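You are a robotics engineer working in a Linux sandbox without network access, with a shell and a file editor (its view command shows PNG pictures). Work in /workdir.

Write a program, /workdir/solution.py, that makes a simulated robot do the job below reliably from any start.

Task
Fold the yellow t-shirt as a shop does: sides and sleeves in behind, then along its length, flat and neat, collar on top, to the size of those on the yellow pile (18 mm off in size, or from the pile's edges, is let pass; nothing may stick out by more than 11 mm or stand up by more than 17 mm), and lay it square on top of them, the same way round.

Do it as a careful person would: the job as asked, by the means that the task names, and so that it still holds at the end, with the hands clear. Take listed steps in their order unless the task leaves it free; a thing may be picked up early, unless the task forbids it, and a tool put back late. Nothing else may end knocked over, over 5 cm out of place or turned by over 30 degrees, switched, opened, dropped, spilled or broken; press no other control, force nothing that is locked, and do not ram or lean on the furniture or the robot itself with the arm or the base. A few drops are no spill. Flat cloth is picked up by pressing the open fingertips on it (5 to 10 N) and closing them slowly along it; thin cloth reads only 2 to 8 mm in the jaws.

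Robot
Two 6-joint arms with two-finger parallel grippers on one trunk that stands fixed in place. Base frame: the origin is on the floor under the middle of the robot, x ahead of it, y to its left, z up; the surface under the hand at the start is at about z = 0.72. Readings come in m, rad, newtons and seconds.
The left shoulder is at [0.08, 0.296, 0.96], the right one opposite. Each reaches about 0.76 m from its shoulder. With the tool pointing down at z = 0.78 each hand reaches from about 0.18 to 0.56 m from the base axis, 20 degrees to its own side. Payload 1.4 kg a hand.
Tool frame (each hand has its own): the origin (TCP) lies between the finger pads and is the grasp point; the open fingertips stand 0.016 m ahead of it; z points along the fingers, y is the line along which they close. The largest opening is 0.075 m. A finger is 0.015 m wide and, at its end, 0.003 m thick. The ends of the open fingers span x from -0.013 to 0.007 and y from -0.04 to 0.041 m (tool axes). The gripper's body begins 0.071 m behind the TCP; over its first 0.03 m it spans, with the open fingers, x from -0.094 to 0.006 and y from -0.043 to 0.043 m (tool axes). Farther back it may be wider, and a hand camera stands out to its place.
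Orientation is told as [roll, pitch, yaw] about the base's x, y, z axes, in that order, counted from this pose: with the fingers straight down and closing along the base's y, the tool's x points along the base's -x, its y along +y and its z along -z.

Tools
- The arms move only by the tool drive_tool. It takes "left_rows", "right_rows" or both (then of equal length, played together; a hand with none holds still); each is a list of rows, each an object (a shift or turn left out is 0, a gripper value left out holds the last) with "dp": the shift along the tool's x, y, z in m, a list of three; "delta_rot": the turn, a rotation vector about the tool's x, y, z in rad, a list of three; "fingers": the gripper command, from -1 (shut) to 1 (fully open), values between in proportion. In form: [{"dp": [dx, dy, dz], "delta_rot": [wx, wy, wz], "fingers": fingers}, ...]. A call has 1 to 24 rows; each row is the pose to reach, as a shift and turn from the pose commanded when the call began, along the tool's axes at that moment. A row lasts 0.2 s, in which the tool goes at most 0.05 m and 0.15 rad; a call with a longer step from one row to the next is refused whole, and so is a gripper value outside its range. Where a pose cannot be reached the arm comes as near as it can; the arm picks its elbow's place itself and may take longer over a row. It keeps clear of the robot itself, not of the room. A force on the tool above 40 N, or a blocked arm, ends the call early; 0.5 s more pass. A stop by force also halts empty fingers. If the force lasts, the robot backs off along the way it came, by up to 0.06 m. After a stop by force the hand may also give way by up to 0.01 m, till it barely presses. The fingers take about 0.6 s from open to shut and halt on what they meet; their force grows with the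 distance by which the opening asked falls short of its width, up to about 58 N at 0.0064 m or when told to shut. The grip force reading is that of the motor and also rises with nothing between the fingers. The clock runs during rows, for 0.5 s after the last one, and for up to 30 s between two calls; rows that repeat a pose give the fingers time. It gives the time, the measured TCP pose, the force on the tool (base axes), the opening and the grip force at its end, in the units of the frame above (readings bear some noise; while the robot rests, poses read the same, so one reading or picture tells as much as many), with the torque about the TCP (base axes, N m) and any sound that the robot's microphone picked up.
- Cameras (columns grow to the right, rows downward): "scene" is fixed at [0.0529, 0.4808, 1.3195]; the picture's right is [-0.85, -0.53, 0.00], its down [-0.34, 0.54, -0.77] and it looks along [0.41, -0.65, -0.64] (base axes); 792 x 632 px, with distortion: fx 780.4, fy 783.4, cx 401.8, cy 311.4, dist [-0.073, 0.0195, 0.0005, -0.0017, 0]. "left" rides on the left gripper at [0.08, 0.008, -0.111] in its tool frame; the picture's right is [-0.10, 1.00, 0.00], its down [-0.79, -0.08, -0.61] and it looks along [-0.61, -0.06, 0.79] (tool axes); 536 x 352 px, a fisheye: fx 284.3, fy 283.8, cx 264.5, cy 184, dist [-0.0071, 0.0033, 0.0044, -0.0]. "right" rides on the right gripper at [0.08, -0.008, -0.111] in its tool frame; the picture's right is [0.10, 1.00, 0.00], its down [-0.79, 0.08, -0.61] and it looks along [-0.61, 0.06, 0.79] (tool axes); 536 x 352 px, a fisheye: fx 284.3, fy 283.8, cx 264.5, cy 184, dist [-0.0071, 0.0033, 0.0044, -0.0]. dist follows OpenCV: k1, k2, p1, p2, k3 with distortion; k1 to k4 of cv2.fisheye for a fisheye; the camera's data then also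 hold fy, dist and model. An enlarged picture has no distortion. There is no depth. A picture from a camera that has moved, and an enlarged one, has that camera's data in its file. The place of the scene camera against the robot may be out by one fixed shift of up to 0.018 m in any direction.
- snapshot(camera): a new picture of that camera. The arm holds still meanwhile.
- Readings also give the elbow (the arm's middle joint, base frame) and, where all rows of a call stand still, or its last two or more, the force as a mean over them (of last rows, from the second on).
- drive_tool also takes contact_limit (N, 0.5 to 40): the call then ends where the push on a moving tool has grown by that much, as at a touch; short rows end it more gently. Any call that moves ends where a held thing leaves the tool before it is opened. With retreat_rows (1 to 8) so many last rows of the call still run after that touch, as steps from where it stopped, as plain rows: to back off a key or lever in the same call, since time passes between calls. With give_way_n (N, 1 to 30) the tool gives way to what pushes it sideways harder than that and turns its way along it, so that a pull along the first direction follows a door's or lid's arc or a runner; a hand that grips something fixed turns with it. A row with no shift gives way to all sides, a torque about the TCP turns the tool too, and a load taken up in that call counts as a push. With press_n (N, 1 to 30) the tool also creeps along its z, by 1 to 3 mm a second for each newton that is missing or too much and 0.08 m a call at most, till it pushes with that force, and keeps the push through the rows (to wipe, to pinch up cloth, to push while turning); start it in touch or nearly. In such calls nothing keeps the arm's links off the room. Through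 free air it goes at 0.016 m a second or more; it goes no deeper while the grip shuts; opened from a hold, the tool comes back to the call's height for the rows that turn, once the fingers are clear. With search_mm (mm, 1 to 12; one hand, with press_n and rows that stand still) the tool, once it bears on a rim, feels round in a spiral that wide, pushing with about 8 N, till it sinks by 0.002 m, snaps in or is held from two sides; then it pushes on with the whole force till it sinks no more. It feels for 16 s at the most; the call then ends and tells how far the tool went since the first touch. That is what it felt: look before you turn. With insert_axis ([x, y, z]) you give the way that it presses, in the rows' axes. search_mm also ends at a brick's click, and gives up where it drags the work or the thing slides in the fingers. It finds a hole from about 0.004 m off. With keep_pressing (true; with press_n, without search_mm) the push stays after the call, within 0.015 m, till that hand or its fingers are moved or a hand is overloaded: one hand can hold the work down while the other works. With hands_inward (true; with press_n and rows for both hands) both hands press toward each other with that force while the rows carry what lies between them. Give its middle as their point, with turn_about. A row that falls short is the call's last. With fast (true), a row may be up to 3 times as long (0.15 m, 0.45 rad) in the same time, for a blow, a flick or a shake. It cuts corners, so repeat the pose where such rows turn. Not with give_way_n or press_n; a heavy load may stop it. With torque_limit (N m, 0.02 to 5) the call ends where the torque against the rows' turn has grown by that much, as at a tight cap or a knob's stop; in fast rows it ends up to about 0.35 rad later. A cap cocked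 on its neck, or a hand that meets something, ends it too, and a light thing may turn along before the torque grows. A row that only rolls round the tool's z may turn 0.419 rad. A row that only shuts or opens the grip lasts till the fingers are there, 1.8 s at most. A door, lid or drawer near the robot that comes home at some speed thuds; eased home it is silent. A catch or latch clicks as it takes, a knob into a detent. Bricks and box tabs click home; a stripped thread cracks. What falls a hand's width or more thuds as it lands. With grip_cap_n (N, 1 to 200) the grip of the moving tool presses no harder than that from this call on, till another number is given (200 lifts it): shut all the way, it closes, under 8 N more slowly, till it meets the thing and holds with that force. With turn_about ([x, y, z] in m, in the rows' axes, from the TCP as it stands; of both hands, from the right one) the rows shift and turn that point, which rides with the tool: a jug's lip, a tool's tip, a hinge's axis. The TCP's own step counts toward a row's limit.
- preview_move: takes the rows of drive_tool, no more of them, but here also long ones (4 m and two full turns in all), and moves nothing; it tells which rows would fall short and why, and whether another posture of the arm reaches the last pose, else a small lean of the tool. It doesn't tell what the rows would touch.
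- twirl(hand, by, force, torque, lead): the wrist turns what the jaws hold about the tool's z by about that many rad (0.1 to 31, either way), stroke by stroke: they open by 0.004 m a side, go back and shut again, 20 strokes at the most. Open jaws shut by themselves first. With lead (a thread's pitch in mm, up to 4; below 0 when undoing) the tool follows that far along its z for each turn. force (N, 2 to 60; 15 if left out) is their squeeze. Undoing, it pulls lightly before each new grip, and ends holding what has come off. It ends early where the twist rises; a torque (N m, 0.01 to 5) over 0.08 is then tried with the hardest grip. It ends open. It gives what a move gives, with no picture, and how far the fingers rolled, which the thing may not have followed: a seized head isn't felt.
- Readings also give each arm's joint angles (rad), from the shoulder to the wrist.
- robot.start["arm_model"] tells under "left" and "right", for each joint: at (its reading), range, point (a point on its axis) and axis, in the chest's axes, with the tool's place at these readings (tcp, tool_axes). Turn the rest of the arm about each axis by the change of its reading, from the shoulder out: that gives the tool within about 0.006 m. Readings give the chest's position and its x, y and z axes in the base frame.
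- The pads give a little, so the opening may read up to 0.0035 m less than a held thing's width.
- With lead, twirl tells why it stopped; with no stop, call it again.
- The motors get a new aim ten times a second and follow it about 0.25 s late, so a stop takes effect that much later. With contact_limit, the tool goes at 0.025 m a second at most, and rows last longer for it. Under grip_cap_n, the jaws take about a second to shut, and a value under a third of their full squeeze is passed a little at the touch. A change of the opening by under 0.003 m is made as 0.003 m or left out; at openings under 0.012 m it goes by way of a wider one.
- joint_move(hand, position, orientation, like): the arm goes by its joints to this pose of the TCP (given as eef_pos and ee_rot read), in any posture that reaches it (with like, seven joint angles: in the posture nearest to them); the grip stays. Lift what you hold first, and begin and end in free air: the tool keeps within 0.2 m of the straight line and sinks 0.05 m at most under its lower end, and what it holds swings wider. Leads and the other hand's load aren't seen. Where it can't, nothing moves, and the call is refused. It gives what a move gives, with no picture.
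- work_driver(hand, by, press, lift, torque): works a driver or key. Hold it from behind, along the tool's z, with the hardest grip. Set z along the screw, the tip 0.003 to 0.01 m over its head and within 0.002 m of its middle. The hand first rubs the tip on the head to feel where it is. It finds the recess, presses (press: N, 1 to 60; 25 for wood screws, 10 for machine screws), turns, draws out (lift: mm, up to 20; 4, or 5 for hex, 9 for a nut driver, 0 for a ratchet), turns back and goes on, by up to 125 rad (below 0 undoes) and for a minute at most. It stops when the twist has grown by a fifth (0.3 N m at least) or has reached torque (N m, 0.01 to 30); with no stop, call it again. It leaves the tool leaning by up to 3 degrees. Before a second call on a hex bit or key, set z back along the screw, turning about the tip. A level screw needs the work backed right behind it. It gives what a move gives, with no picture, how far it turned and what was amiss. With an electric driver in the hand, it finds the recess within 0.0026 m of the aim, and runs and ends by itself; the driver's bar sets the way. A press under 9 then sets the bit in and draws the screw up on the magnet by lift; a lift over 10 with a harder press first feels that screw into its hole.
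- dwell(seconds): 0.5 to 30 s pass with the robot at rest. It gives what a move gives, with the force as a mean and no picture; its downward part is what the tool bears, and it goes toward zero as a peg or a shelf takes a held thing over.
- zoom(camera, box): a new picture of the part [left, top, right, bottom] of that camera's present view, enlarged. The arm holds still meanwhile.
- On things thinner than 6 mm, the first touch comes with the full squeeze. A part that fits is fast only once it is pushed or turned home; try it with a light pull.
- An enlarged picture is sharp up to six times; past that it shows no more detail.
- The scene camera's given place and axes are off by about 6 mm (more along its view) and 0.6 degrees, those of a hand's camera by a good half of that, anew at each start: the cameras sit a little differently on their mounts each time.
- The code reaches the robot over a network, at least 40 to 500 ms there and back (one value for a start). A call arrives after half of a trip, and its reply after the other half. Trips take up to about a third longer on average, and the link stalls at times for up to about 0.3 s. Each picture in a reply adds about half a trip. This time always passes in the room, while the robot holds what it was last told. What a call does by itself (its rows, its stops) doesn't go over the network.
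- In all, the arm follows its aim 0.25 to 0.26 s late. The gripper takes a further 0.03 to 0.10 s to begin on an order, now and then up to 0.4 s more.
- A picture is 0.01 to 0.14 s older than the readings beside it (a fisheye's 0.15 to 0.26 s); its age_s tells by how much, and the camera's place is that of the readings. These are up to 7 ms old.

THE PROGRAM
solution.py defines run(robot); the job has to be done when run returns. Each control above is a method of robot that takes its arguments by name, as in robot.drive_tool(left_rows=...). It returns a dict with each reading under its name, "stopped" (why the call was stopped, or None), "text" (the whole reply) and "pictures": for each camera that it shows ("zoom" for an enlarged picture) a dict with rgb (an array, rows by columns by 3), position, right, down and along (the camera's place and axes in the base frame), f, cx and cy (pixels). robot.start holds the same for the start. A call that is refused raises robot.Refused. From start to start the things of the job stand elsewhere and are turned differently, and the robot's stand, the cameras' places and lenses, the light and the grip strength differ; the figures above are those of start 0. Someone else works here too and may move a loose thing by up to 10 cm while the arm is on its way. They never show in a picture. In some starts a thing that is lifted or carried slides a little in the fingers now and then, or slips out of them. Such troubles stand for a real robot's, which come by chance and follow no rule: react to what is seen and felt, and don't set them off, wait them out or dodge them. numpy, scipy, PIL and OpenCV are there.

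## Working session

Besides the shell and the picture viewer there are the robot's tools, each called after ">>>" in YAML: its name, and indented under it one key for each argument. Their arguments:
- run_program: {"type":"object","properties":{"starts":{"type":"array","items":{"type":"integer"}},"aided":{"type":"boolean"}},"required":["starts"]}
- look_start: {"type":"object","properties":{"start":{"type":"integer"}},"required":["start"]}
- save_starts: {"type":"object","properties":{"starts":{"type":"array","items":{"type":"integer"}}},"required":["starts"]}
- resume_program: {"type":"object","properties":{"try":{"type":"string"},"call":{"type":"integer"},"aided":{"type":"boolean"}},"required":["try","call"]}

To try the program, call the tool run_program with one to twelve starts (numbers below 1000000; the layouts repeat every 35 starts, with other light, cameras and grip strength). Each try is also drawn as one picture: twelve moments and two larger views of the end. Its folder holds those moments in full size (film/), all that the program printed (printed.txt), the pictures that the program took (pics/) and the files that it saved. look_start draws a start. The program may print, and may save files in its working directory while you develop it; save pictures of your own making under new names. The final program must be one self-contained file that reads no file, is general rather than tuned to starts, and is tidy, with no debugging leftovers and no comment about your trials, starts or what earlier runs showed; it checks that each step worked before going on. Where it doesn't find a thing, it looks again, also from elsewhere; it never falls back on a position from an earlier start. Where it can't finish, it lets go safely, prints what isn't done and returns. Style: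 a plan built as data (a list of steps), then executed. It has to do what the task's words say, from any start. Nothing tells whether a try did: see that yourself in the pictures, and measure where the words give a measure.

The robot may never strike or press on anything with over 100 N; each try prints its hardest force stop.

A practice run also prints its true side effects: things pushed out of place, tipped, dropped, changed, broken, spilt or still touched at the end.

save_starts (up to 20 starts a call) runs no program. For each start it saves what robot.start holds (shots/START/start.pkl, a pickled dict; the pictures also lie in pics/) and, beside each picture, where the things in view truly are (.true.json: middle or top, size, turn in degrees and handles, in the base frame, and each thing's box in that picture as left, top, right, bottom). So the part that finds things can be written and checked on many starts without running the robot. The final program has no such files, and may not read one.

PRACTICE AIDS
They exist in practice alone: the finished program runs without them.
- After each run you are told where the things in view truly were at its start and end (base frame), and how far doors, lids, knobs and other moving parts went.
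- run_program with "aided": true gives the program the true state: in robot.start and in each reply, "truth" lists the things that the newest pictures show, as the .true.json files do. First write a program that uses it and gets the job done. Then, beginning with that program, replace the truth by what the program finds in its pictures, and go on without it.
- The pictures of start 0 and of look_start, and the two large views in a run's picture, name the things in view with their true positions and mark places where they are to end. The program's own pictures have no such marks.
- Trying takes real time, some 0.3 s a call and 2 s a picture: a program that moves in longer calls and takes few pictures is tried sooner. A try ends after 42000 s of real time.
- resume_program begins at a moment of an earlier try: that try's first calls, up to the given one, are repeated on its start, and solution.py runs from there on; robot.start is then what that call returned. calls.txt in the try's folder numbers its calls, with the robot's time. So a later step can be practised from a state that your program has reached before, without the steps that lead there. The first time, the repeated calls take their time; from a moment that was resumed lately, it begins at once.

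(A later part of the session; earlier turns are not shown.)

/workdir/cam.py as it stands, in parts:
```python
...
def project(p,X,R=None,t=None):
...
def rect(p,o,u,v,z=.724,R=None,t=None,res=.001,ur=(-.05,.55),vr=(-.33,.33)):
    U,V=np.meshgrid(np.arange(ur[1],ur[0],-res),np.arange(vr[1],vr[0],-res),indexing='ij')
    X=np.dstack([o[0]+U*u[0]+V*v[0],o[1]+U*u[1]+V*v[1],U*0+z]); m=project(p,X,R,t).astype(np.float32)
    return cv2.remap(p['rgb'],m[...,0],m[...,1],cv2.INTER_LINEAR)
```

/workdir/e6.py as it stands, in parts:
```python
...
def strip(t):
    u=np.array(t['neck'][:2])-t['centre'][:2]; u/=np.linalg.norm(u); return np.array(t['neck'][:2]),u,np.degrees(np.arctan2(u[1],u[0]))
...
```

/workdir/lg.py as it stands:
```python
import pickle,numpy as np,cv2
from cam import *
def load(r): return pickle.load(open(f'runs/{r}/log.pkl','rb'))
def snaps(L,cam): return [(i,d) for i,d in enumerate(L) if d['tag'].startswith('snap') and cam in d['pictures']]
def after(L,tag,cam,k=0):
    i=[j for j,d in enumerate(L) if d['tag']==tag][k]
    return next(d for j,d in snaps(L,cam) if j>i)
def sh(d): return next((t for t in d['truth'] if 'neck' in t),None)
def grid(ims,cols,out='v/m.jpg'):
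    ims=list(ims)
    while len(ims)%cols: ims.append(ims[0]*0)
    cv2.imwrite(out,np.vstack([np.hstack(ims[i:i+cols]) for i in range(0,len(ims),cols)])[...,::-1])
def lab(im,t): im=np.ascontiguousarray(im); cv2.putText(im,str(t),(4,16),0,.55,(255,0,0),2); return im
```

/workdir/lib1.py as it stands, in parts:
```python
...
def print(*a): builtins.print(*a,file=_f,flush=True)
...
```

View /workdir/v/m.jpg

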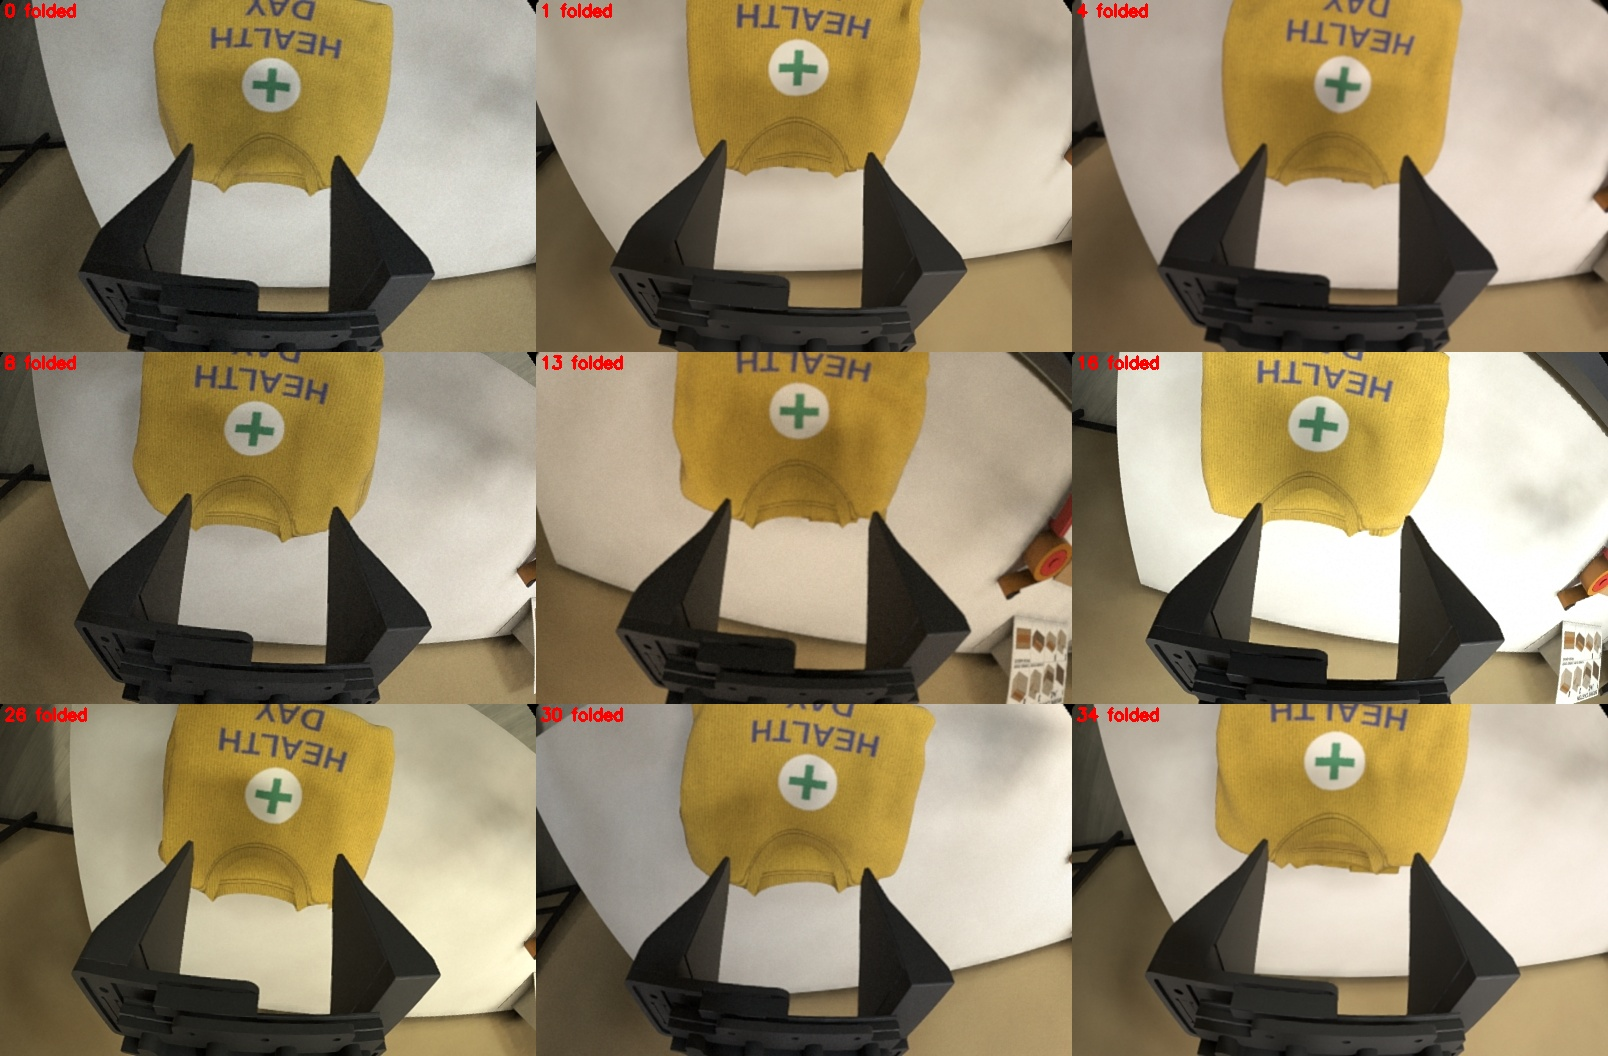

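View /workdir/runs/013_start16/film.png

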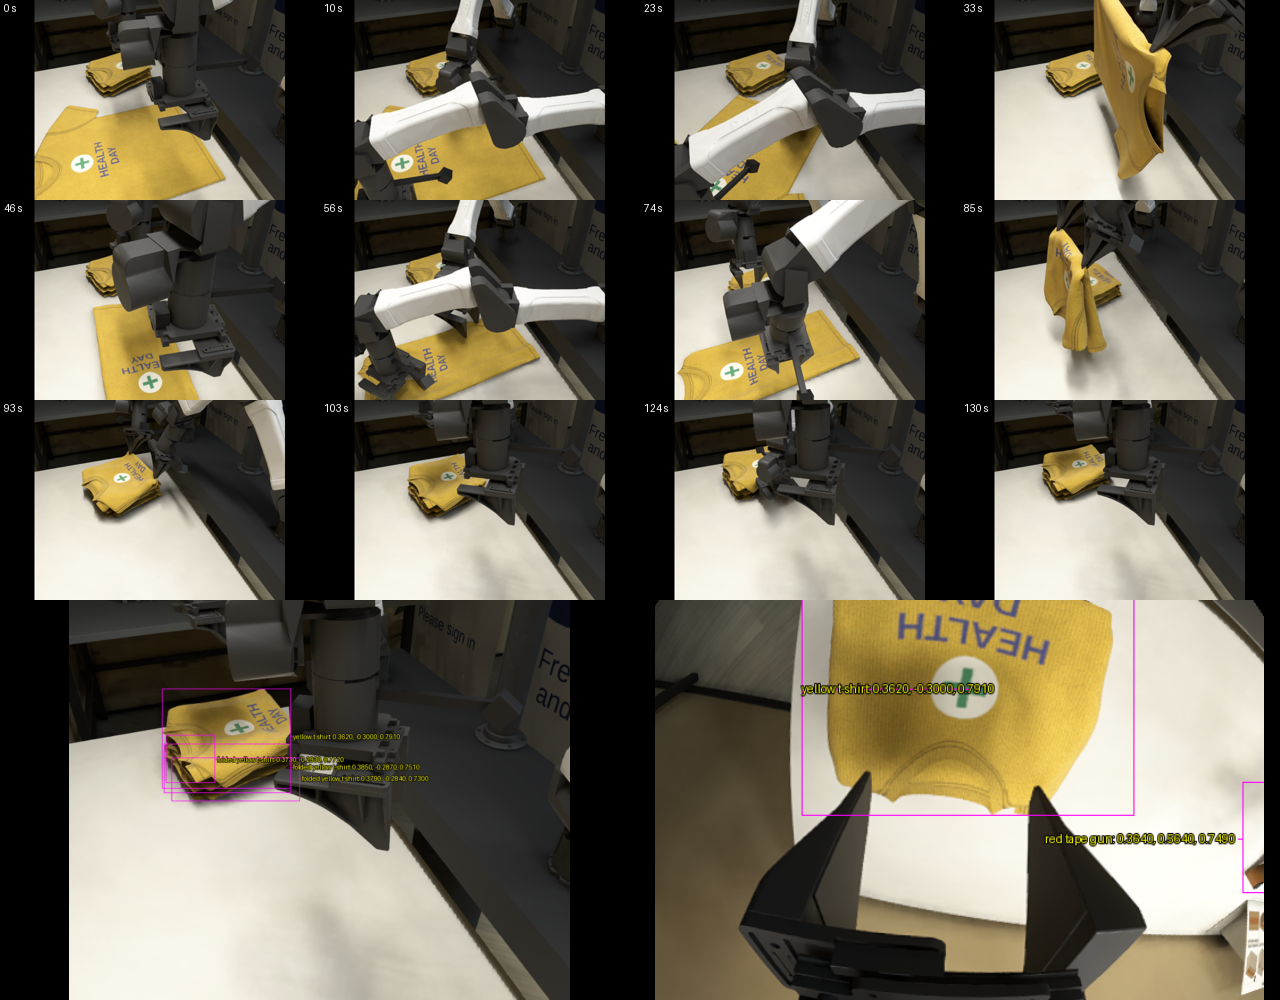

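```bash
cd /workdir && cat > rep.py <<'EOF'
import sys,re,ast,numpy as np
def box(t):
    c=np.array(t['corners'])[:,:2]; e=[np.linalg.norm(c[i]-c[(i+1)%4]) for i in range(4)]; return np.round(e,3)
for r in sys.argv[1:]:
    print('==',r)
    for l in open(f'runs/{r}/log.txt'):
        k=l.split(' ')[0]
        if k in('STRIP','STRIP2','FOLDED','END'):
            t=eval(l[len(k):]); print(k,t['centre'],box(t),t['top_z'],'neck',t['neck'][:2], t['corners'] if k=='FOLDED' else '')
        elif k=='PILE' or l.startswith("{'e'"): print(l.strip())
EOF
python3 rep.py 013_start{0,1,4,8,13,16,26,30,34} | cut -c1-250
```

```text
== 013_start0
{'e': -0.045, 'tv': 0.06, 'to': 0.04, 'tF': 4, 'dF': 8, 'x0': 0.37, 'sp': 0.15, 'op': 0.04, 'F': 5, 'ln': 15, 'h': 0.014}
PILE [([0.348, -0.345, 0.73], -5.0), ([0.354, -0.349, 0.751], -2.0), ([0.345, -0.345, 0.772], -3.0)]
STRIP [0.39, 0.067, 0.726] [0.468 0.211 0.454 0.21 ] 0.747 neck [0.404, 0.286] 
STRIP2 [0.446, 0.125, 0.727] [0.464 0.211 0.452 0.17 ] 0.75 neck [0.66, 0.161] 
PILE [([0.348, -0.345, 0.73], -5.0), ([0.354, -0.349, 0.751], -2.0), ([0.345, -0.345, 0.772], -3.0)]
PILE [([0.368, -0.19, 0.73], -4.0), ([0.374, -0.193, 0.751], -1.0), ([0.365, -0.19, 0.769], -2.0)]
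PILE [([0.368, -0.19, 0.73], -4.0), ([0.374, -0.193, 0.751], -1.0), ([0.366, -0.19, 0.772], -2.0)]
FOLDED [0.359, -0.19, 0.789] [0.244 0.232 0.213 0.201] 0.812 neck [0.476, -0.19] [[0.439, -0.32, 0.764], [0.482, -0.08, 0.771], [0.25, -0.075, 0.797], [0.241, -0.288, 0.792]]
PILE [([0.368, -0.19, 0.73], -4.0), ([0.374, -0.193, 0.751], -1.0)]
PILE [([0.338, -0.338, 0.73], -8.0), ([0.342, -0.342, 0.751], -5.0)]
END [0.327, -0.335, 0.789] [0.243 0.23  0.214 0.204] 0.812 neck [0.444, -0.343] 
== 013_start1
{'e': -0.045, 'tv': 0.085, 'to': 0.04, 'tF': 4, 'dF': 12, 'x0': 0.37, 'sp': 0.15, 'op': 0.06, 'F': 5, 'ln': 15, 'h': 0.014}
PILE [([0.442, -0.462, 0.73], -6.0), ([0.447, -0.466, 0.751], -4.0), ([0.438, -0.461, 0.772], -5.0)]
STRIP [0.388, 0.013, 0.726] [0.468 0.22  0.457 0.23 ] 0.739 neck [0.4, 0.234] 
STRIP2 [0.443, 0.128, 0.725] [0.463 0.217 0.456 0.221] 0.741 neck [0.662, 0.149] 
PILE [([0.442, -0.462, 0.73], -6.0), ([0.447, -0.466, 0.751], -4.0), ([0.438, -0.461, 0.772], -5.0)]
PILE [([0.408, -0.174, 0.73], -6.0), ([0.414, -0.177, 0.751], -3.0), ([0.405, -0.172, 0.769], -4.0)]
PILE [([0.408, -0.172, 0.73], -6.0), ([0.414, -0.176, 0.751], -3.0), ([0.405, -0.171, 0.772], -4.0)]
PILE [([0.408, -0.176, 0.73], -6.0), ([0.414, -0.179, 0.751], -3.0), ([0.405, -0.175, 0.769], -4.0)]
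PILE [([0.408, -0.177, 0.73], -6.0), ([0.414, -0.181, 0.751], -3.0), ([0.405, -0.176, 0.772], -5.0)]
FOLDED [0.38, -0.168, 0.791] [0.234 0.227 0.228 0.216] 0.817 neck [0.498, -0.184] [[0.474, -0.294, 0.794], [0.51, -0.063, 0.772], [0.283, -0.051, 0.786], [0.259, -0.278, 0.792]]
PILE [([0.408, -0.177, 0.73], -6.0), ([0.414, -0.181, 0.751], -3.0), ([0.405, -0.176, 0.772], -5.0)]
PILE [([0.4, -0.452, 0.73], -14.0), ([0.397, -0.45, 0.772], -15.0)]
END [0.374, -0.437, 0.791] [0.237 0.226 0.229 0.216] 0.817 neck [0.487, -0.475] 
== 013_start4
{'e': -0.045, 'tv': 0.085, 'to': 0.075, 'tF': 4, 'dF': 8, 'x0': 0.395, 'sp': 0.18, 'op': 0.06, 'F': 8, 'ln': 30, 'h': 0.014}
PILE [([0.313, -0.4, 0.73], -2.0), ([0.321, -0.404, 0.751], 1.0), ([0.31, -0.403, 0.772], 0.0)]
STRIP [0.39, 0.014, 0.725] [0.463 0.228 0.456 0.226] 0.742 neck [0.398, 0.233] 
STRIP2 [0.451, 0.123, 0.725] [0.453 0.224 0.456 0.224] 0.742 neck [0.665, 0.149] 
PILE [([0.313, -0.4, 0.73], -2.0), ([0.321, -0.404, 0.751], 1.0), ([0.31, -0.403, 0.772], 0.0)]
PILE [([0.388, -0.192, 0.73], -2.0), ([0.397, -0.195, 0.751], 1.0), ([0.386, -0.194, 0.769], 0.0)]
PILE [([0.389, -0.192, 0.73], -2.0), ([0.397, -0.195, 0.751], 1.0), ([0.386, -0.194, 0.772], 0.0)]
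FOLDED [0.364, -0.189, 0.79] [0.226 0.25  0.214 0.22 ] 0.81 neck [0.482, -0.187] [[0.255, -0.295, 0.792], [0.481, -0.307, 0.787], [0.461, -0.058, 0.784], [0.248, -0.075, 0.789]]
PILE [([0.389, -0.192, 0.73], -2.0), ([0.397, -0.195, 0.751], 1.0), ([0.386, -0.194, 0.772], 0.0)]
PILE [([0.353, -0.397, 0.73], -4.0), ([0.348, -0.397, 0.772], -1.0)]
END [0.326, -0.391, 0.79] [0.227 0.25  0.211 0.22 ] 0.81 neck [0.445, -0.393] 
== 013_start8
{'e': -0.045, 'tv': 0.085, 'to': 0.04, 'tF': 4, 'dF': 16, 'x0': 0.395, 'sp': 0.15, 'op': 0.04, 'F': 8, 'ln': 30, 'h': 0.014}
PILE [([0.358, -0.363, 0.73], 2.0), ([0.365, -0.366, 0.751], 4.0), ([0.352, -0.369, 0.772], 3.0)]
STRIP [0.389, 0.04, 0.726] [0.467 0.186 0.47  0.227] 0.747 neck [0.398, 0.26] 
STRIP2 [0.447, 0.126, 0.726] [0.473 0.179 0.467 0.225] 0.745 neck [0.667, 0.144] 
PILE [([0.358, -0.363, 0.73], 2.0), ([0.365, -0.366, 0.751], 4.0), ([0.352, -0.369, 0.772], 3.0)]
PILE [([0.386, -0.188, 0.73], 2.0), ([0.392, -0.191, 0.751], 5.0), ([0.379, -0.193, 0.769], 4.0)]
PILE [([0.386, -0.185, 0.73], 2.0), ([0.393, -0.188, 0.751], 4.0), ([0.38, -0.19, 0.772], 3.0)]
FOLDED [0.369, -0.192, 0.789] [0.234 0.245 0.229 0.228] 0.811 neck [0.487, -0.201] [[0.256, -0.315, 0.795], [0.49, -0.3, 0.78], [0.484, -0.055, 0.772], [0.257, -0.087, 0.791]]
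PILE [([0.386, -0.185, 0.73], 2.0), ([0.393, -0.188, 0.751], 4.0)]
PILE [([0.352, -0.36, 0.73], -1.0), ([0.361, -0.363, 0.751], 2.0)]
END [0.336, -0.365, 0.789] [0.235 0.248 0.226 0.228] 0.811 neck [0.453, -0.377] 
== 013_start13
{'e': -0.045, 'tv': 0.06, 'to': 0.075, 'tF': 7, 'dF': 8, 'x0': 0.37, 'sp': 0.18, 'op': 0.06, 'F': 5, 'ln': 15, 'h': 0.022}
PILE [([0.348, -0.504, 0.73], 13.0), ([0.355, -0.508, 0.751], 15.0), ([0.343, -0.514, 0.772], 14.0)]
STRIP [0.39, -0.01, 0.726] [0.442 0.218 0.451 0.218] 0.748 neck [0.404, 0.21] 
STRIP2 [0.439, 0.127, 0.726] [0.441 0.213 0.454 0.214] 0.746 neck [0.657, 0.147] 
PILE [([0.348, -0.504, 0.73], 13.0), ([0.355, -0.508, 0.751], 15.0), ([0.343, -0.514, 0.772], 14.0)]
PILE [([0.373, -0.159, 0.73], 13.0), ([0.379, -0.163, 0.751], 15.0), ([0.368, -0.168, 0.769], 14.0)]
PILE [([0.373, -0.158, 0.73], 13.0), ([0.38, -0.161, 0.751], 15.0), ([0.368, -0.167, 0.772], 14.0)]
PILE [([0.373, -0.173, 0.73], 12.0), ([0.38, -0.176, 0.751], 15.0), ([0.368, -0.182, 0.769], 14.0)]
PILE [([0.373, -0.174, 0.73], 12.0), ([0.38, -0.178, 0.751], 15.0), ([0.369, -0.184, 0.772], 14.0)]
FOLDED [0.342, -0.189, 0.789] [0.207 0.255 0.225 0.236] 0.814 neck [0.457, -0.155] [[0.261, -0.33, 0.792], [0.465, -0.297, 0.799], [0.43, -0.044, 0.787], [0.212, -0.099, 0.792]]
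PILE [([0.373, -0.174, 0.73], 12.0), ([0.38, -0.178, 0.751], 15.0), ([0.368, -0.184, 0.772], 14.0)]
PILE [([0.377, -0.485, 0.73], 17.0), ([0.383, -0.5, 0.751], 20.0), ([0.372, -0.505, 0.772], 18.0)]
END [0.345, -0.513, 0.788] [0.207 0.261 0.225 0.235] 0.814 neck [0.458, -0.47] 
== 013_start16
{'e': -0.045, 'tv': 0.085, 'to': 0.075, 'tF': 7, 'dF': 12, 'x0': 0.37, 'sp': 0.18, 'op': 0.04, 'F': 5, 'ln': 15, 'h': 0.022}
PILE [([0.36, -0.302, 0.73], 15.0), ([0.367, -0.307, 0.751], 17.0), ([0.355, -0.312, 0.772], 16.0)]
STRIP [0.391, 0.127, 0.726] [0.468 0.204 0.459 0.239] 0.742 neck [0.399, 0.349] 
STRIP2 [0.438, 0.126, 0.726] [0.457 0.197 0.459 0.234] 0.74 neck [0.656, 0.145] 
PILE [([0.36, -0.302, 0.73], 15.0), ([0.367, -0.307, 0.751], 17.0), ([0.355, -0.312, 0.772], 16.0)]
PILE [([0.364, -0.18, 0.73], 15.0), ([0.371, -0.185, 0.751], 18.0), ([0.359, -0.189, 0.769], 17.0)]
PILE [([0.364, -0.178, 0.73], 15.0), ([0.371, -0.183, 0.751], 17.0), ([0.36, -0.187, 0.772], 16.0)]
FOLDED [0.349, -0.195, 0.791] [0.218 0.231 0.229 0.234] 0.815 neck [0.464, -0.171] [[0.269, -0.337, 0.795], [0.479, -0.277, 0.766], [0.444, -0.049, 0.779], [0.223, -0.108, 0.799]]
PILE [([0.364, -0.178, 0.73], 15.0), ([0.371, -0.183, 0.751], 17.0), ([0.36, -0.187, 0.772], 16.0)]
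PILE [([0.379, -0.281, 0.73], 10.0), ([0.385, -0.285, 0.751], 13.0), ([0.373, -0.291, 0.772], 13.0)]
END [0.361, -0.298, 0.791] [0.219 0.229 0.23  0.233] 0.815 neck [0.478, -0.28] 
PILE [([0.379, -0.284, 0.73], 11.0), ([0.385, -0.287, 0.751], 14.0), ([0.373, -0.293, 0.772], 13.0)]
END [0.362, -0.3, 0.791] [0.219 0.229 0.23  0.232] 0.815 neck [0.478, -0.281] 
== 013_start26
{'e': -0.045, 'tv': 0.085, 'to': 0.04, 'tF': 7, 'dF': 8, 'x0': 0.395, 'sp': 0.15, 'op': 0.06, 'F': 8, 'ln': 30, 'h': 0.022}
PILE [([0.489, -0.337, 0.73], 2.0), ([0.496, -0.34, 0.751], 5.0), ([0.483, -0.343, 0.772], 4.0)]
STRIP [0.389, 0.059, 0.727] [0.491 0.172 0.454 0.213] 0.745 neck [0.408, 0.277] 
STRIP2 [0.452, 0.122, 0.727] [0.487 0.173 0.453 0.195] 0.743 neck [0.668, 0.162] 
PILE [([0.489, -0.337, 0.73], 2.0), ([0.496, -0.34, 0.751], 5.0), ([0.483, -0.343, 0.772], 4.0)]
PILE [([0.412, -0.186, 0.73], 5.0), ([0.418, -0.188, 0.751], 7.0), ([0.405, -0.193, 0.769], 6.0)]
PILE [([0.412, -0.186, 0.73], 5.0), ([0.418, -0.188, 0.751], 7.0), ([0.405, -0.193, 0.772], 6.0)]
FOLDED [0.396, -0.188, 0.79] [0.225 0.246 0.227 0.207] 0.823 neck [0.515, -0.183] [[0.283, -0.295, 0.794], [0.508, -0.304, 0.767], [0.508, -0.058, 0.769], [0.283, -0.088, 0.788]]
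PILE [([0.411, -0.186, 0.73], 5.0), ([0.417, -0.189, 0.751], 7.0)]
PILE [([0.429, -0.322, 0.73], -13.0)]
END [0.42, -0.332, 0.79] [0.246 0.226 0.207 0.225] 0.823 neck [0.535, -0.365] 
== 013_start30
{'e': -0.045, 'tv': 0.06, 'to': 0.075, 'tF': 7, 'dF': 12, 'x0': 0.395, 'sp': 0.18, 'op': 0.04, 'F': 8, 'ln': 30, 'h': 0.022}
PILE [([0.4, -0.447, 0.73], -17.0), ([0.404, -0.456, 0.751], -15.0), ([0.396, -0.445, 0.772], -16.0)]
STRIP [0.394, 0.015, 0.726] [0.466 0.213 0.446 0.224] 0.749 neck [0.402, 0.235] 
STRIP2 [0.443, 0.125, 0.726] [0.463 0.209 0.445 0.219] 0.751 neck [0.662, 0.134] 
PILE [([0.4, -0.447, 0.73], -17.0), ([0.404, -0.456, 0.751], -15.0), ([0.396, -0.445, 0.772], -16.0)]
PILE [([0.393, -0.176, 0.73], -17.0), ([0.397, -0.184, 0.751], -14.0), ([0.389, -0.173, 0.769], -16.0)]
PILE [([0.393, -0.175, 0.73], -17.0), ([0.397, -0.184, 0.751], -14.0), ([0.389, -0.173, 0.772], -16.0)]
PILE [([0.393, -0.178, 0.73], -17.0), ([0.398, -0.187, 0.751], -15.0), ([0.389, -0.176, 0.769], -16.0)]
PILE [([0.393, -0.18, 0.73], -17.0), ([0.398, -0.189, 0.751], -14.0), ([0.39, -0.179, 0.772], -16.0)]
FOLDED [0.369, -0.172, 0.792] [0.248 0.213 0.243 0.201] 0.819 neck [0.49, -0.198] [[0.432, -0.315, 0.806], [0.512, -0.08, 0.767], [0.305, -0.028, 0.796], [0.238, -0.262, 0.796]]
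PILE [([0.393, -0.18, 0.73], -17.0), ([0.398, -0.189, 0.751], -14.0), ([0.39, -0.179, 0.772], -16.0)]
PILE [([0.351, -0.415, 0.73], -29.0), ([0.355, -0.424, 0.751], -27.0), ([0.348, -0.422, 0.772], -29.0)]
END [0.33, -0.411, 0.792] [0.248 0.214 0.243 0.201] 0.819 neck [0.441, -0.465] 
== 013_start34
{'e': -0.045, 'tv': 0.085, 'to': 0.075, 'tF': 7, 'dF': 16, 'x0': 0.395, 'sp': 0.18, 'op': 0.06, 'F': 8, 'ln': 30, 'h': 0.022}
PILE [([0.319, -0.336, 0.73], -8.0), ([0.324, -0.34, 0.751], -5.0), ([0.316, -0.333, 0.772], -6.0)]
STRIP [0.397, 0.083, 0.726] [0.466 0.23  0.456 0.224] 0.742 neck [0.416, 0.3] 
STRIP2 [0.448, 0.126, 0.726] [0.464 0.231 0.448 0.22 ] 0.741 neck [0.664, 0.146] 
PILE [([0.319, -0.336, 0.73], -8.0), ([0.324, -0.34, 0.751], -5.0), ([0.316, -0.333, 0.772], -6.0)]
PILE [([0.381, -0.191, 0.73], -8.0), ([0.387, -0.195, 0.751], -5.0), ([0.378, -0.188, 0.769], -6.0)]
PILE [([0.383, -0.19, 0.73], -8.0), ([0.389, -0.194, 0.751], -5.0), ([0.38, -0.186, 0.772], -6.0)]
FOLDED [0.351, -0.19, 0.789] [0.268 0.22  0.212 0.209] 0.812 neck [0.468, -0.203] [[0.43, -0.339, 0.779], [0.469, -0.074, 0.783], [0.249, -0.069, 0.8], [0.23, -0.28, 0.791]]
PILE [([0.383, -0.19, 0.73], -8.0), ([0.389, -0.194, 0.751], -5.0), ([0.38, -0.186, 0.772], -6.0)]
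PILE [([0.337, -0.326, 0.73], -7.0), ([0.342, -0.329, 0.751], -4.0), ([0.333, -0.323, 0.772], -5.0)]
END [0.303, -0.328, 0.789] [0.266 0.218 0.213 0.209] 0.812 neck [0.421, -0.338] 
```

```bash
cd /workdir && for s in 3 7 19; do echo == $s; grep -A2 -E "^(press|turn|close) " runs/013_start$s/log.txt | grep -v "^--" | cut -c1-170; done
```

```text
== 3
press t=9.2 real=89 
     left tip [0.6333 0.0776 0.74  ] err [ 2.8 -1.3 -9.3] rerr [0.1 0.3 0.1] F [2.4, 0.0, -0.2] open 0.0499 0.1
     right tip [ 0.3366 -0.1701  0.7293] err [ 0.   0.1 -8.1] rerr [0. 0. 0.] F [-1.1, 0.5, 0.7] open 0.0499 0.1
turn t=10.2 real=131 
     left tip [0.6352 0.0772 0.7408] err [154.9 -27.2  -0.7] rerr [  4.1 -28.7 -55.9] F [-2.5, 0.5, 2.1] open 0.0499 0.0
     right tip [ 0.3374 -0.1727  0.7268] err [-188.8   93.9   -2.5] rerr [  0.   -0.1 -57.8] F [-1.4, -0.1, 0.7] open 0.0499 0.1
press t=20.8 real=246 
     left tip [0.6829 0.0162 0.7728] err [ 8.  -2.1 -5.4] rerr [-0.1 -0.3  0.1] F [-3.1, 1.1, 0.2] open 0.0499 0.1
     right tip [0.3077 0.0618 0.7371] err [  0.2   0.3 -10.1] rerr [-0.  -0.1 -0. ] F [0.7, -0.9, 1.5] open 0.0499 0.0
close t=22.6 real=306 
     left tip [0.6855 0.0164 0.7715] err [ 2.6  0.2 -1.3] rerr [-0.1 -0.1 -0. ] F [-4.1, 1.7, -0.1] open 0.0 40.0
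     right tip [0.3079 0.0617 0.7331] err [ 0.2 -0.1 -4. ] rerr [0. 0. 0.] F [-0.7, -0.9, 0.1] open 0.0 39.3
press t=25.7 real=492 
     left tip [0.6918 0.0148 0.766 ] err [ 6.1 -1.4 -5.1] rerr [0.1 0.1 0.2] F [3.2, -1.5, -0.2] open 0.06 0.2
     right tip [0.3077 0.0629 0.7292] err [-0.1  0.7 -3.5] rerr [0.  0.1 0.1] F [1.8, -0.3, 7.2] open 0.06 0.1
close t=33.3 real=1039 
     left tip [0.696  0.0159 0.7569] err [ 4.2  1.1 -9. ] rerr [ 0.1  0.3 -0.1] F [1.5, -1.2, -1.2] open 0.0 40.1
     right tip [0.3081 0.0666 0.7271] err [ 0.5  3.5 -2.1] rerr [ 0.9  0.2 -0.5] F [2.1, 0.6, 6.5] open 0.0034 13.0
== 7
press t=10.1 real=111 
     left tip [0.6251 0.2841 0.7294] err [  3.1   0.2 -12.2] rerr [0. 0. 0.] F [2.6, -0.1, -0.9] open 0.05 0.2
     right tip [0.3568 0.0066 0.7246] err [ -0.2   0.3 -10.8] rerr [0. 0. 0.] F [-3.5, -2.6, 2.6] open 0.05 0.0
turn t=12.1 real=334 
     left tip [0.6066 0.2966 0.7257] err [133.2  -7.4  -4.1] rerr [  5.  -11.5 -44.8] F [3.0, -1.6, 0.3] open 0.05 0.3
     right tip [ 0.3825 -0.0209  0.7223] err [-144.5   56.3   -2.2] rerr [ -0.5   8.9 -42.5] F [-4.9, -2.2, 6.7] open 0.05 0.0
press t=23.1 real=665 
     left tip [0.6985 0.238  0.7301] err [ 3.1 -0.5 -0.9] rerr [-0.1 -0.2 -0.1] F [-4.5, 2.4, 1.6] open 0.05 0.1
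     right tip [0.2941 0.1993 0.7313] err [-5.8 -6.5 -0.1] rerr [-1.3  1.7 -0.5] F [4.5, 7.5, 7.4] open 0.0496 0.0
close t=30.1 real=1035 stopped in row 3 (left hand): the arm was blocked (forearm on the other arm); the commanded pose is now the measured one
     left tip [0.705  0.2382 0.7351] err [6.3 0.3 4.8] rerr [-0.1 -0.9 -0.1] F [-1.4, 0.9, -0.6] open 0.0 38.3
     right tip [0.2852 0.193  0.7277] err [-7.9 -6.  -3.6] rerr [-1.1  3.8 -0.9] F [-2.5, -3.7, 1.3] open 0.0 19.5
press t=33.9 real=1179 
     left tip [0.7041 0.2386 0.7391] err [10.8  0.9  3.5] rerr [-0.2 -1.5  0.2] F [-21.9, 3.3, 7.7] open 0.0596 0.1
     right tip [0.2989 0.2048 0.731 ] err [-2.7 -2.7 -3.4] rerr [-0.6  1.  -0.5] F [3.1, 0.7, 18.8] open 0.0592 0.1
close t=37.0 real=1343 stopped in row 5 (right hand): the arm was blocked (forearm on the other arm); the commanded pose is now the measured one
     left tip [0.7158 0.2382 0.7623] err [11.4 -0.6 23. ] rerr [ 0.9 -1.5  0.5] F [-15.5, 2.2, -3.8] open 0.0 38.0
     right tip [0.2771 0.1886 0.7287] err [-19.5 -15.7  -2.2] rerr [-1.6  8.6 -1.3] F [3.0, 0.2, -0.1] open 0.0004 0.0
== 19
press t=8.1 real=94 
     left tip [0.4981 0.1719 0.7247] err [  0.    0.7 -10.5] rerr [-0.   0.1  0. ] F [-0.8, 0.9, 1.6] open 0.05 0.1
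     right tip [ 0.2648 -0.1278  0.7318] err [-0.2  0.  -6.8] rerr [ 0.  -0.   0.1] F [-0.7, 0.8, 1.3] open 0.05 0.1
turn t=11.9 real=510 
     left tip [0.4048 0.1813 0.7204] err [ 5.  -1.  -4.3] rerr [-0.5 -0.9 -0.2] F [3.4, 0.3, 9.4] open 0.0499 0.1
     right tip [ 0.4547 -0.1977  0.7206] err [-10.5  -1.3 -11.2] rerr [-0.1  2.2 -0.8] F [-3.5, -1.2, 5.3] open 0.0502 0.6
press t=21.3 real=714 
     left tip [0.5133 0.1938 0.7212] err [ -0.4   0.  -10.1] rerr [-0.   0.1  0.1] F [0.3, -0.5, 4.0] open 0.05 0.1
     right tip [ 0.2143 -0.0539  0.7367] err [-0.5 -0.1 -2.1] rerr [-0.1  0.4 -0.1] F [1.1, 1.6, 4.7] open 0.05 0.0
close t=23.3 real=822 
     left tip [0.5128 0.1928 0.7207] err [-0.5 -0.9 -0.5] rerr [-0.3  0.1 -0.1] F [3.0, 0.4, 7.3] open 0.0036 59.9
     right tip [ 0.2116 -0.0551  0.7355] err [-2.4 -1.2 -1.2] rerr [ 0.2  0.8 -0.1] F [1.9, 3.0, 6.9] open 0.0 45.7
press t=27.0 real=962 
     left tip [0.5123 0.1973 0.7213] err [ -0.2   0.4 -10.4] rerr [-0.  -0.  -0.1] F [-2.7, 0.4, 3.6] open 0.0599 0.0
     right tip [ 0.2156 -0.0536  0.7373] err [-0.2 -0.4 -2.6] rerr [-0.1  0.4 -0.1] F [0.8, 1.8, 7.2] open 0.0602 0.0
close t=35.2 real=1363 
     left tip [0.5103 0.1952 0.7204] err [-1.9 -1.9 -0.9] rerr [-0.7  0.5 -0.2] F [3.0, -0.4, 8.6] open 0.0041 59.6
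     right tip [ 0.2101 -0.0579  0.7343] err [-5.  -4.1 -3. ] rerr [-0.8  1.7 -0.1] F [0.4, 0.7, 7.0] open 0.0 43.2
```

```bash
cd /workdir && python3 -c "
from lg import *
ims=[]
for s in (0,1,4,8,13,16,26,30,34):
    L=load(f'013_start{s}')
    d=after(L,'strip2','left'); p=d['pictures']['left']; t=sh(d); nk=np.array(t['neck'][:2]); 
    im=rect(p,np.array([.17,.125]),np.array([1,0]),np.array([0,1]),z=.727,res=.001,ur=(-.02,.58),vr=(-.175,.175))
    ims+=[lab(im,f'{s} '+str(t['top_z']))]
grid(ims,5)
L=load('013_start3'); print([d['text'] for d in L if d['tag']=='turn'][0][-700:])
L=load('013_start7'); print([d['text'] for d in L if d['tag']=='turn'][0][-700:]); print([d['text'] for d in L if d['tag']=='press'][0][-400:])
"
```

```text
 0.862, 1.571, 0.23]
left_elbow: [0.3249, 0.2022, 0.9841]
left hand out of reach, approached as far as the arm can: row 1 (row 1: the arm is stretched; short by 0.002 m and 0.035 rad)
right_eef_pos: [0.3374, -0.1727, 0.7428]
right_ee_rot: [0.0, -0.002, -0.136]
right_force: [-1.4, -0.1, 0.7]
right_torque: [-0.02, 0.01, 0.0]
right_opening: 0.0499
right_grip_force: 0.1
right_joint angles: [0.361, 0.635, 0.0, 2.026, 0.478, 1.571, 0.497]
right_elbow: [0.225, -0.238, 1.1731]
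left joints allow a turn about the tool's z of: [0.0, -1.745]
right joints allow a turn about the tool's z of: [1.571, -2.618]
chest position: [0.0001, 0.0, 0.96]
chest axes: [[1.0, 0.0, 0.0], [0.0, 1.0, 0.0], [0.0, 0.0, 1.0]]
.3428, 0.3001, 0.9838]
left hand out of reach, approached as far as the arm can: row 5 (row 5: the arm can't take that pose from this posture; short by 0.01 m and 0.07 rad)
right_eef_pos: [0.3829, -0.0211, 0.7383]
right_ee_rot: [0.017, 0.021, 0.138]
right_force: [-4.9, -2.2, 6.7]
right_torque: [0.07, -0.01, 0.01]
right_opening: 0.05
right_grip_force: 0.0
right_joint angles: [0.651, 1.021, 0.0, 1.286, 0.845, 1.546, 0.515]
right_elbow: [0.2551, -0.1512, 1.098]
left joints allow a turn about the tool's z of: [2.094, -1.92]
right joints allow a turn about the tool's z of: [1.571, -2.618]
chest position: [0.0002, 0.0001, 0.96]
chest axes: [[1.0, 0.0, 0.0001], [0.0, 1.0, 0.0], [-0.0001, 0.0, 1.0]]
 0.04, -0.01]
right_opening: 0.05
right_grip_force: 0.0
right_joint angles: [0.728, 0.977, 0.0, 1.36, 0.806, 1.569, 0.787]
right_elbow: [0.2381, -0.1411, 1.1078]
left joints allow a turn about the tool's z of: [2.094, -2.094]
right joints allow a turn about the tool's z of: [1.222, -2.967]
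chest position: [0.0003, 0.0001, 0.96]
chest axes: [[1.0, 0.0, -0.0001], [0.0, 1.0, 0.0], [0.0001, 0.0, 1.0]]
```

View /workdir/v/m.jpg

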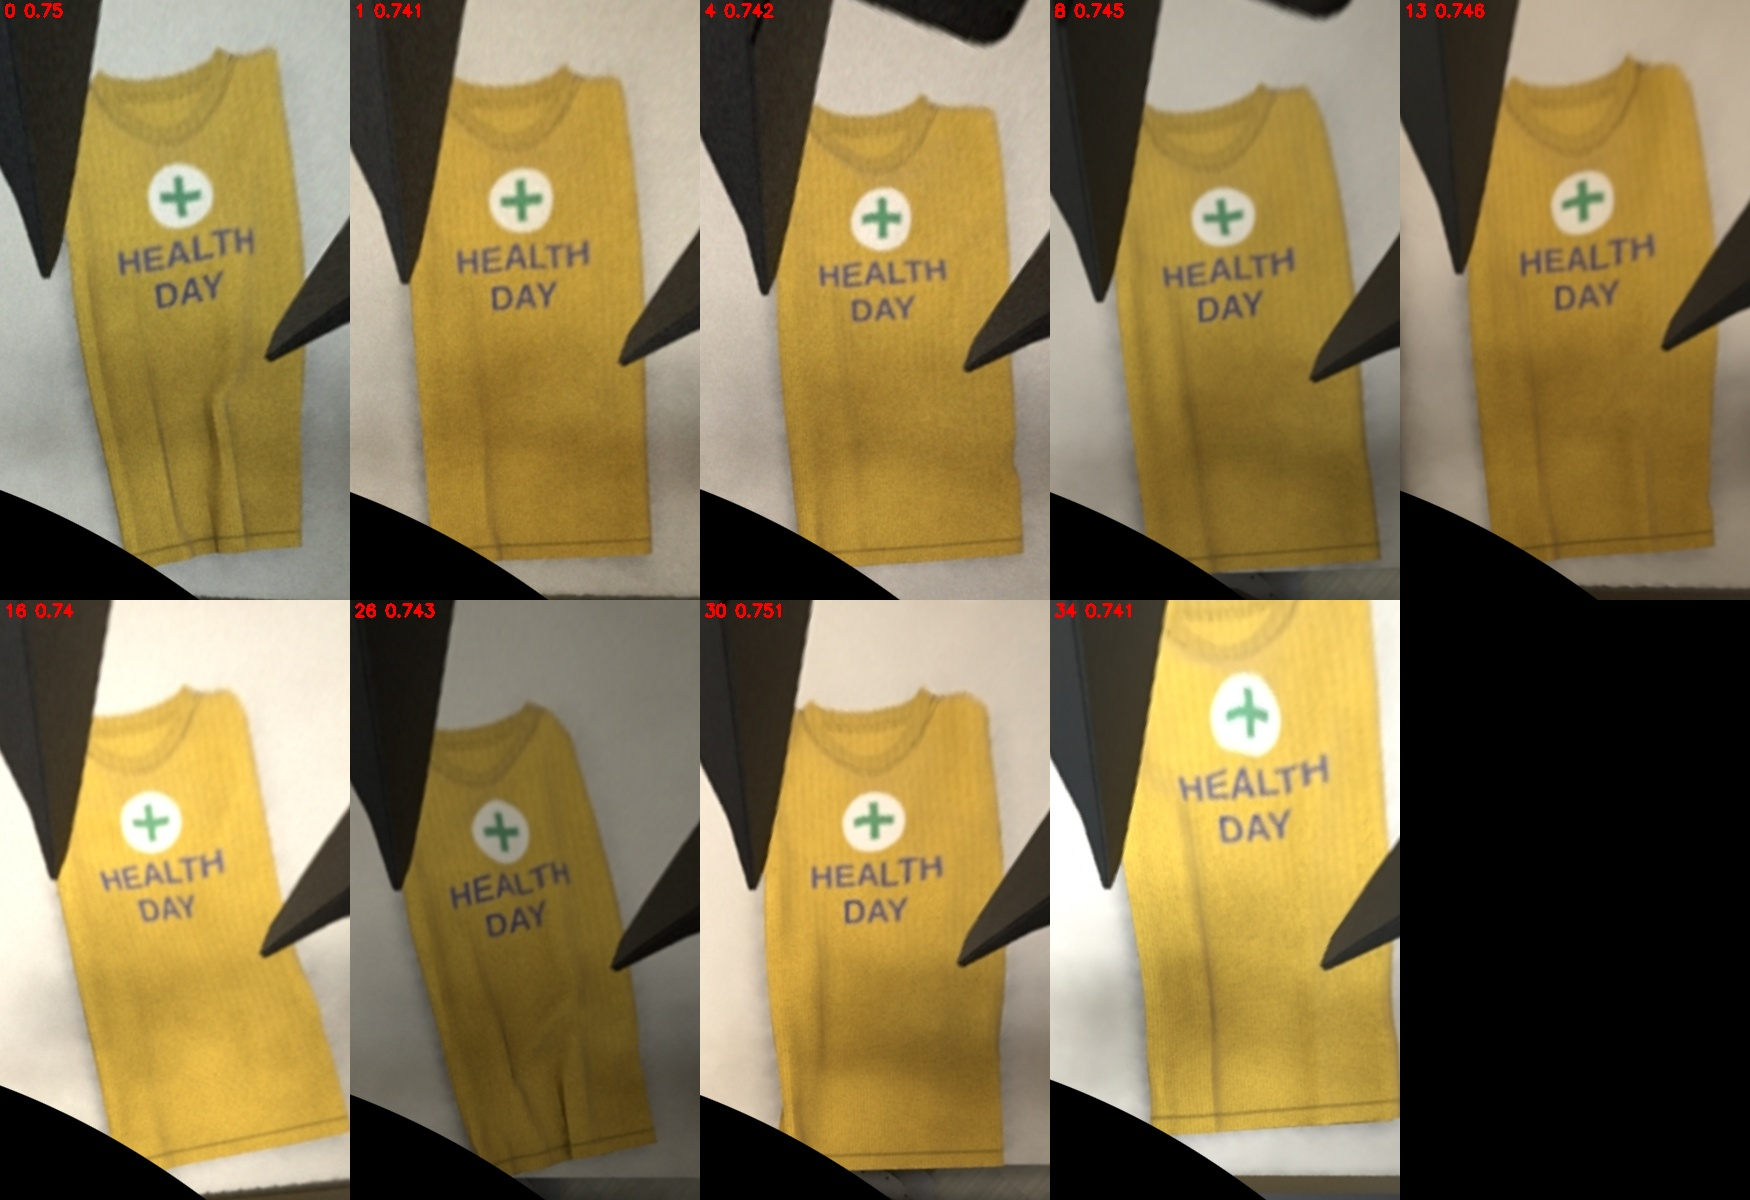

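```bash
cd /workdir && python3 -c "
from lg import *
ims=[]
for s in (0,1,4,8,13,16,26,30,34):
    L=load(f'013_start{s}')
    d=after(L,'end','scene',1); p=d['pictures']['scene']; t=sh(d)
    if t is None: ims.append(np.zeros((400,520,3),np.uint8)); continue
    c=project(p,np.array(t['centre'])); k=np.linalg.norm(np.array(t['centre'])-p['position'])*520/p['f']/.42
    M=np.array([[k,0,260-k*c[0]],[0,k,200-k*c[1]]]); ims+=[lab(cv2.warpAffine(p['rgb'],M,(520,400),flags=cv2.INTER_CUBIC),f'{s} '+str(t['top_z']))]
grid(ims,3)
ims=[]
for s in (0,1,4,8,13,16,26,30,34):
    L=load(f'013_start{s}')
    ims+=[lab(after(L,'back','right',1)['pictures']['right']['rgb'],f'{s} back')]
grid(ims,3,'v/n.jpg')
"
```

```text
(no output)
```

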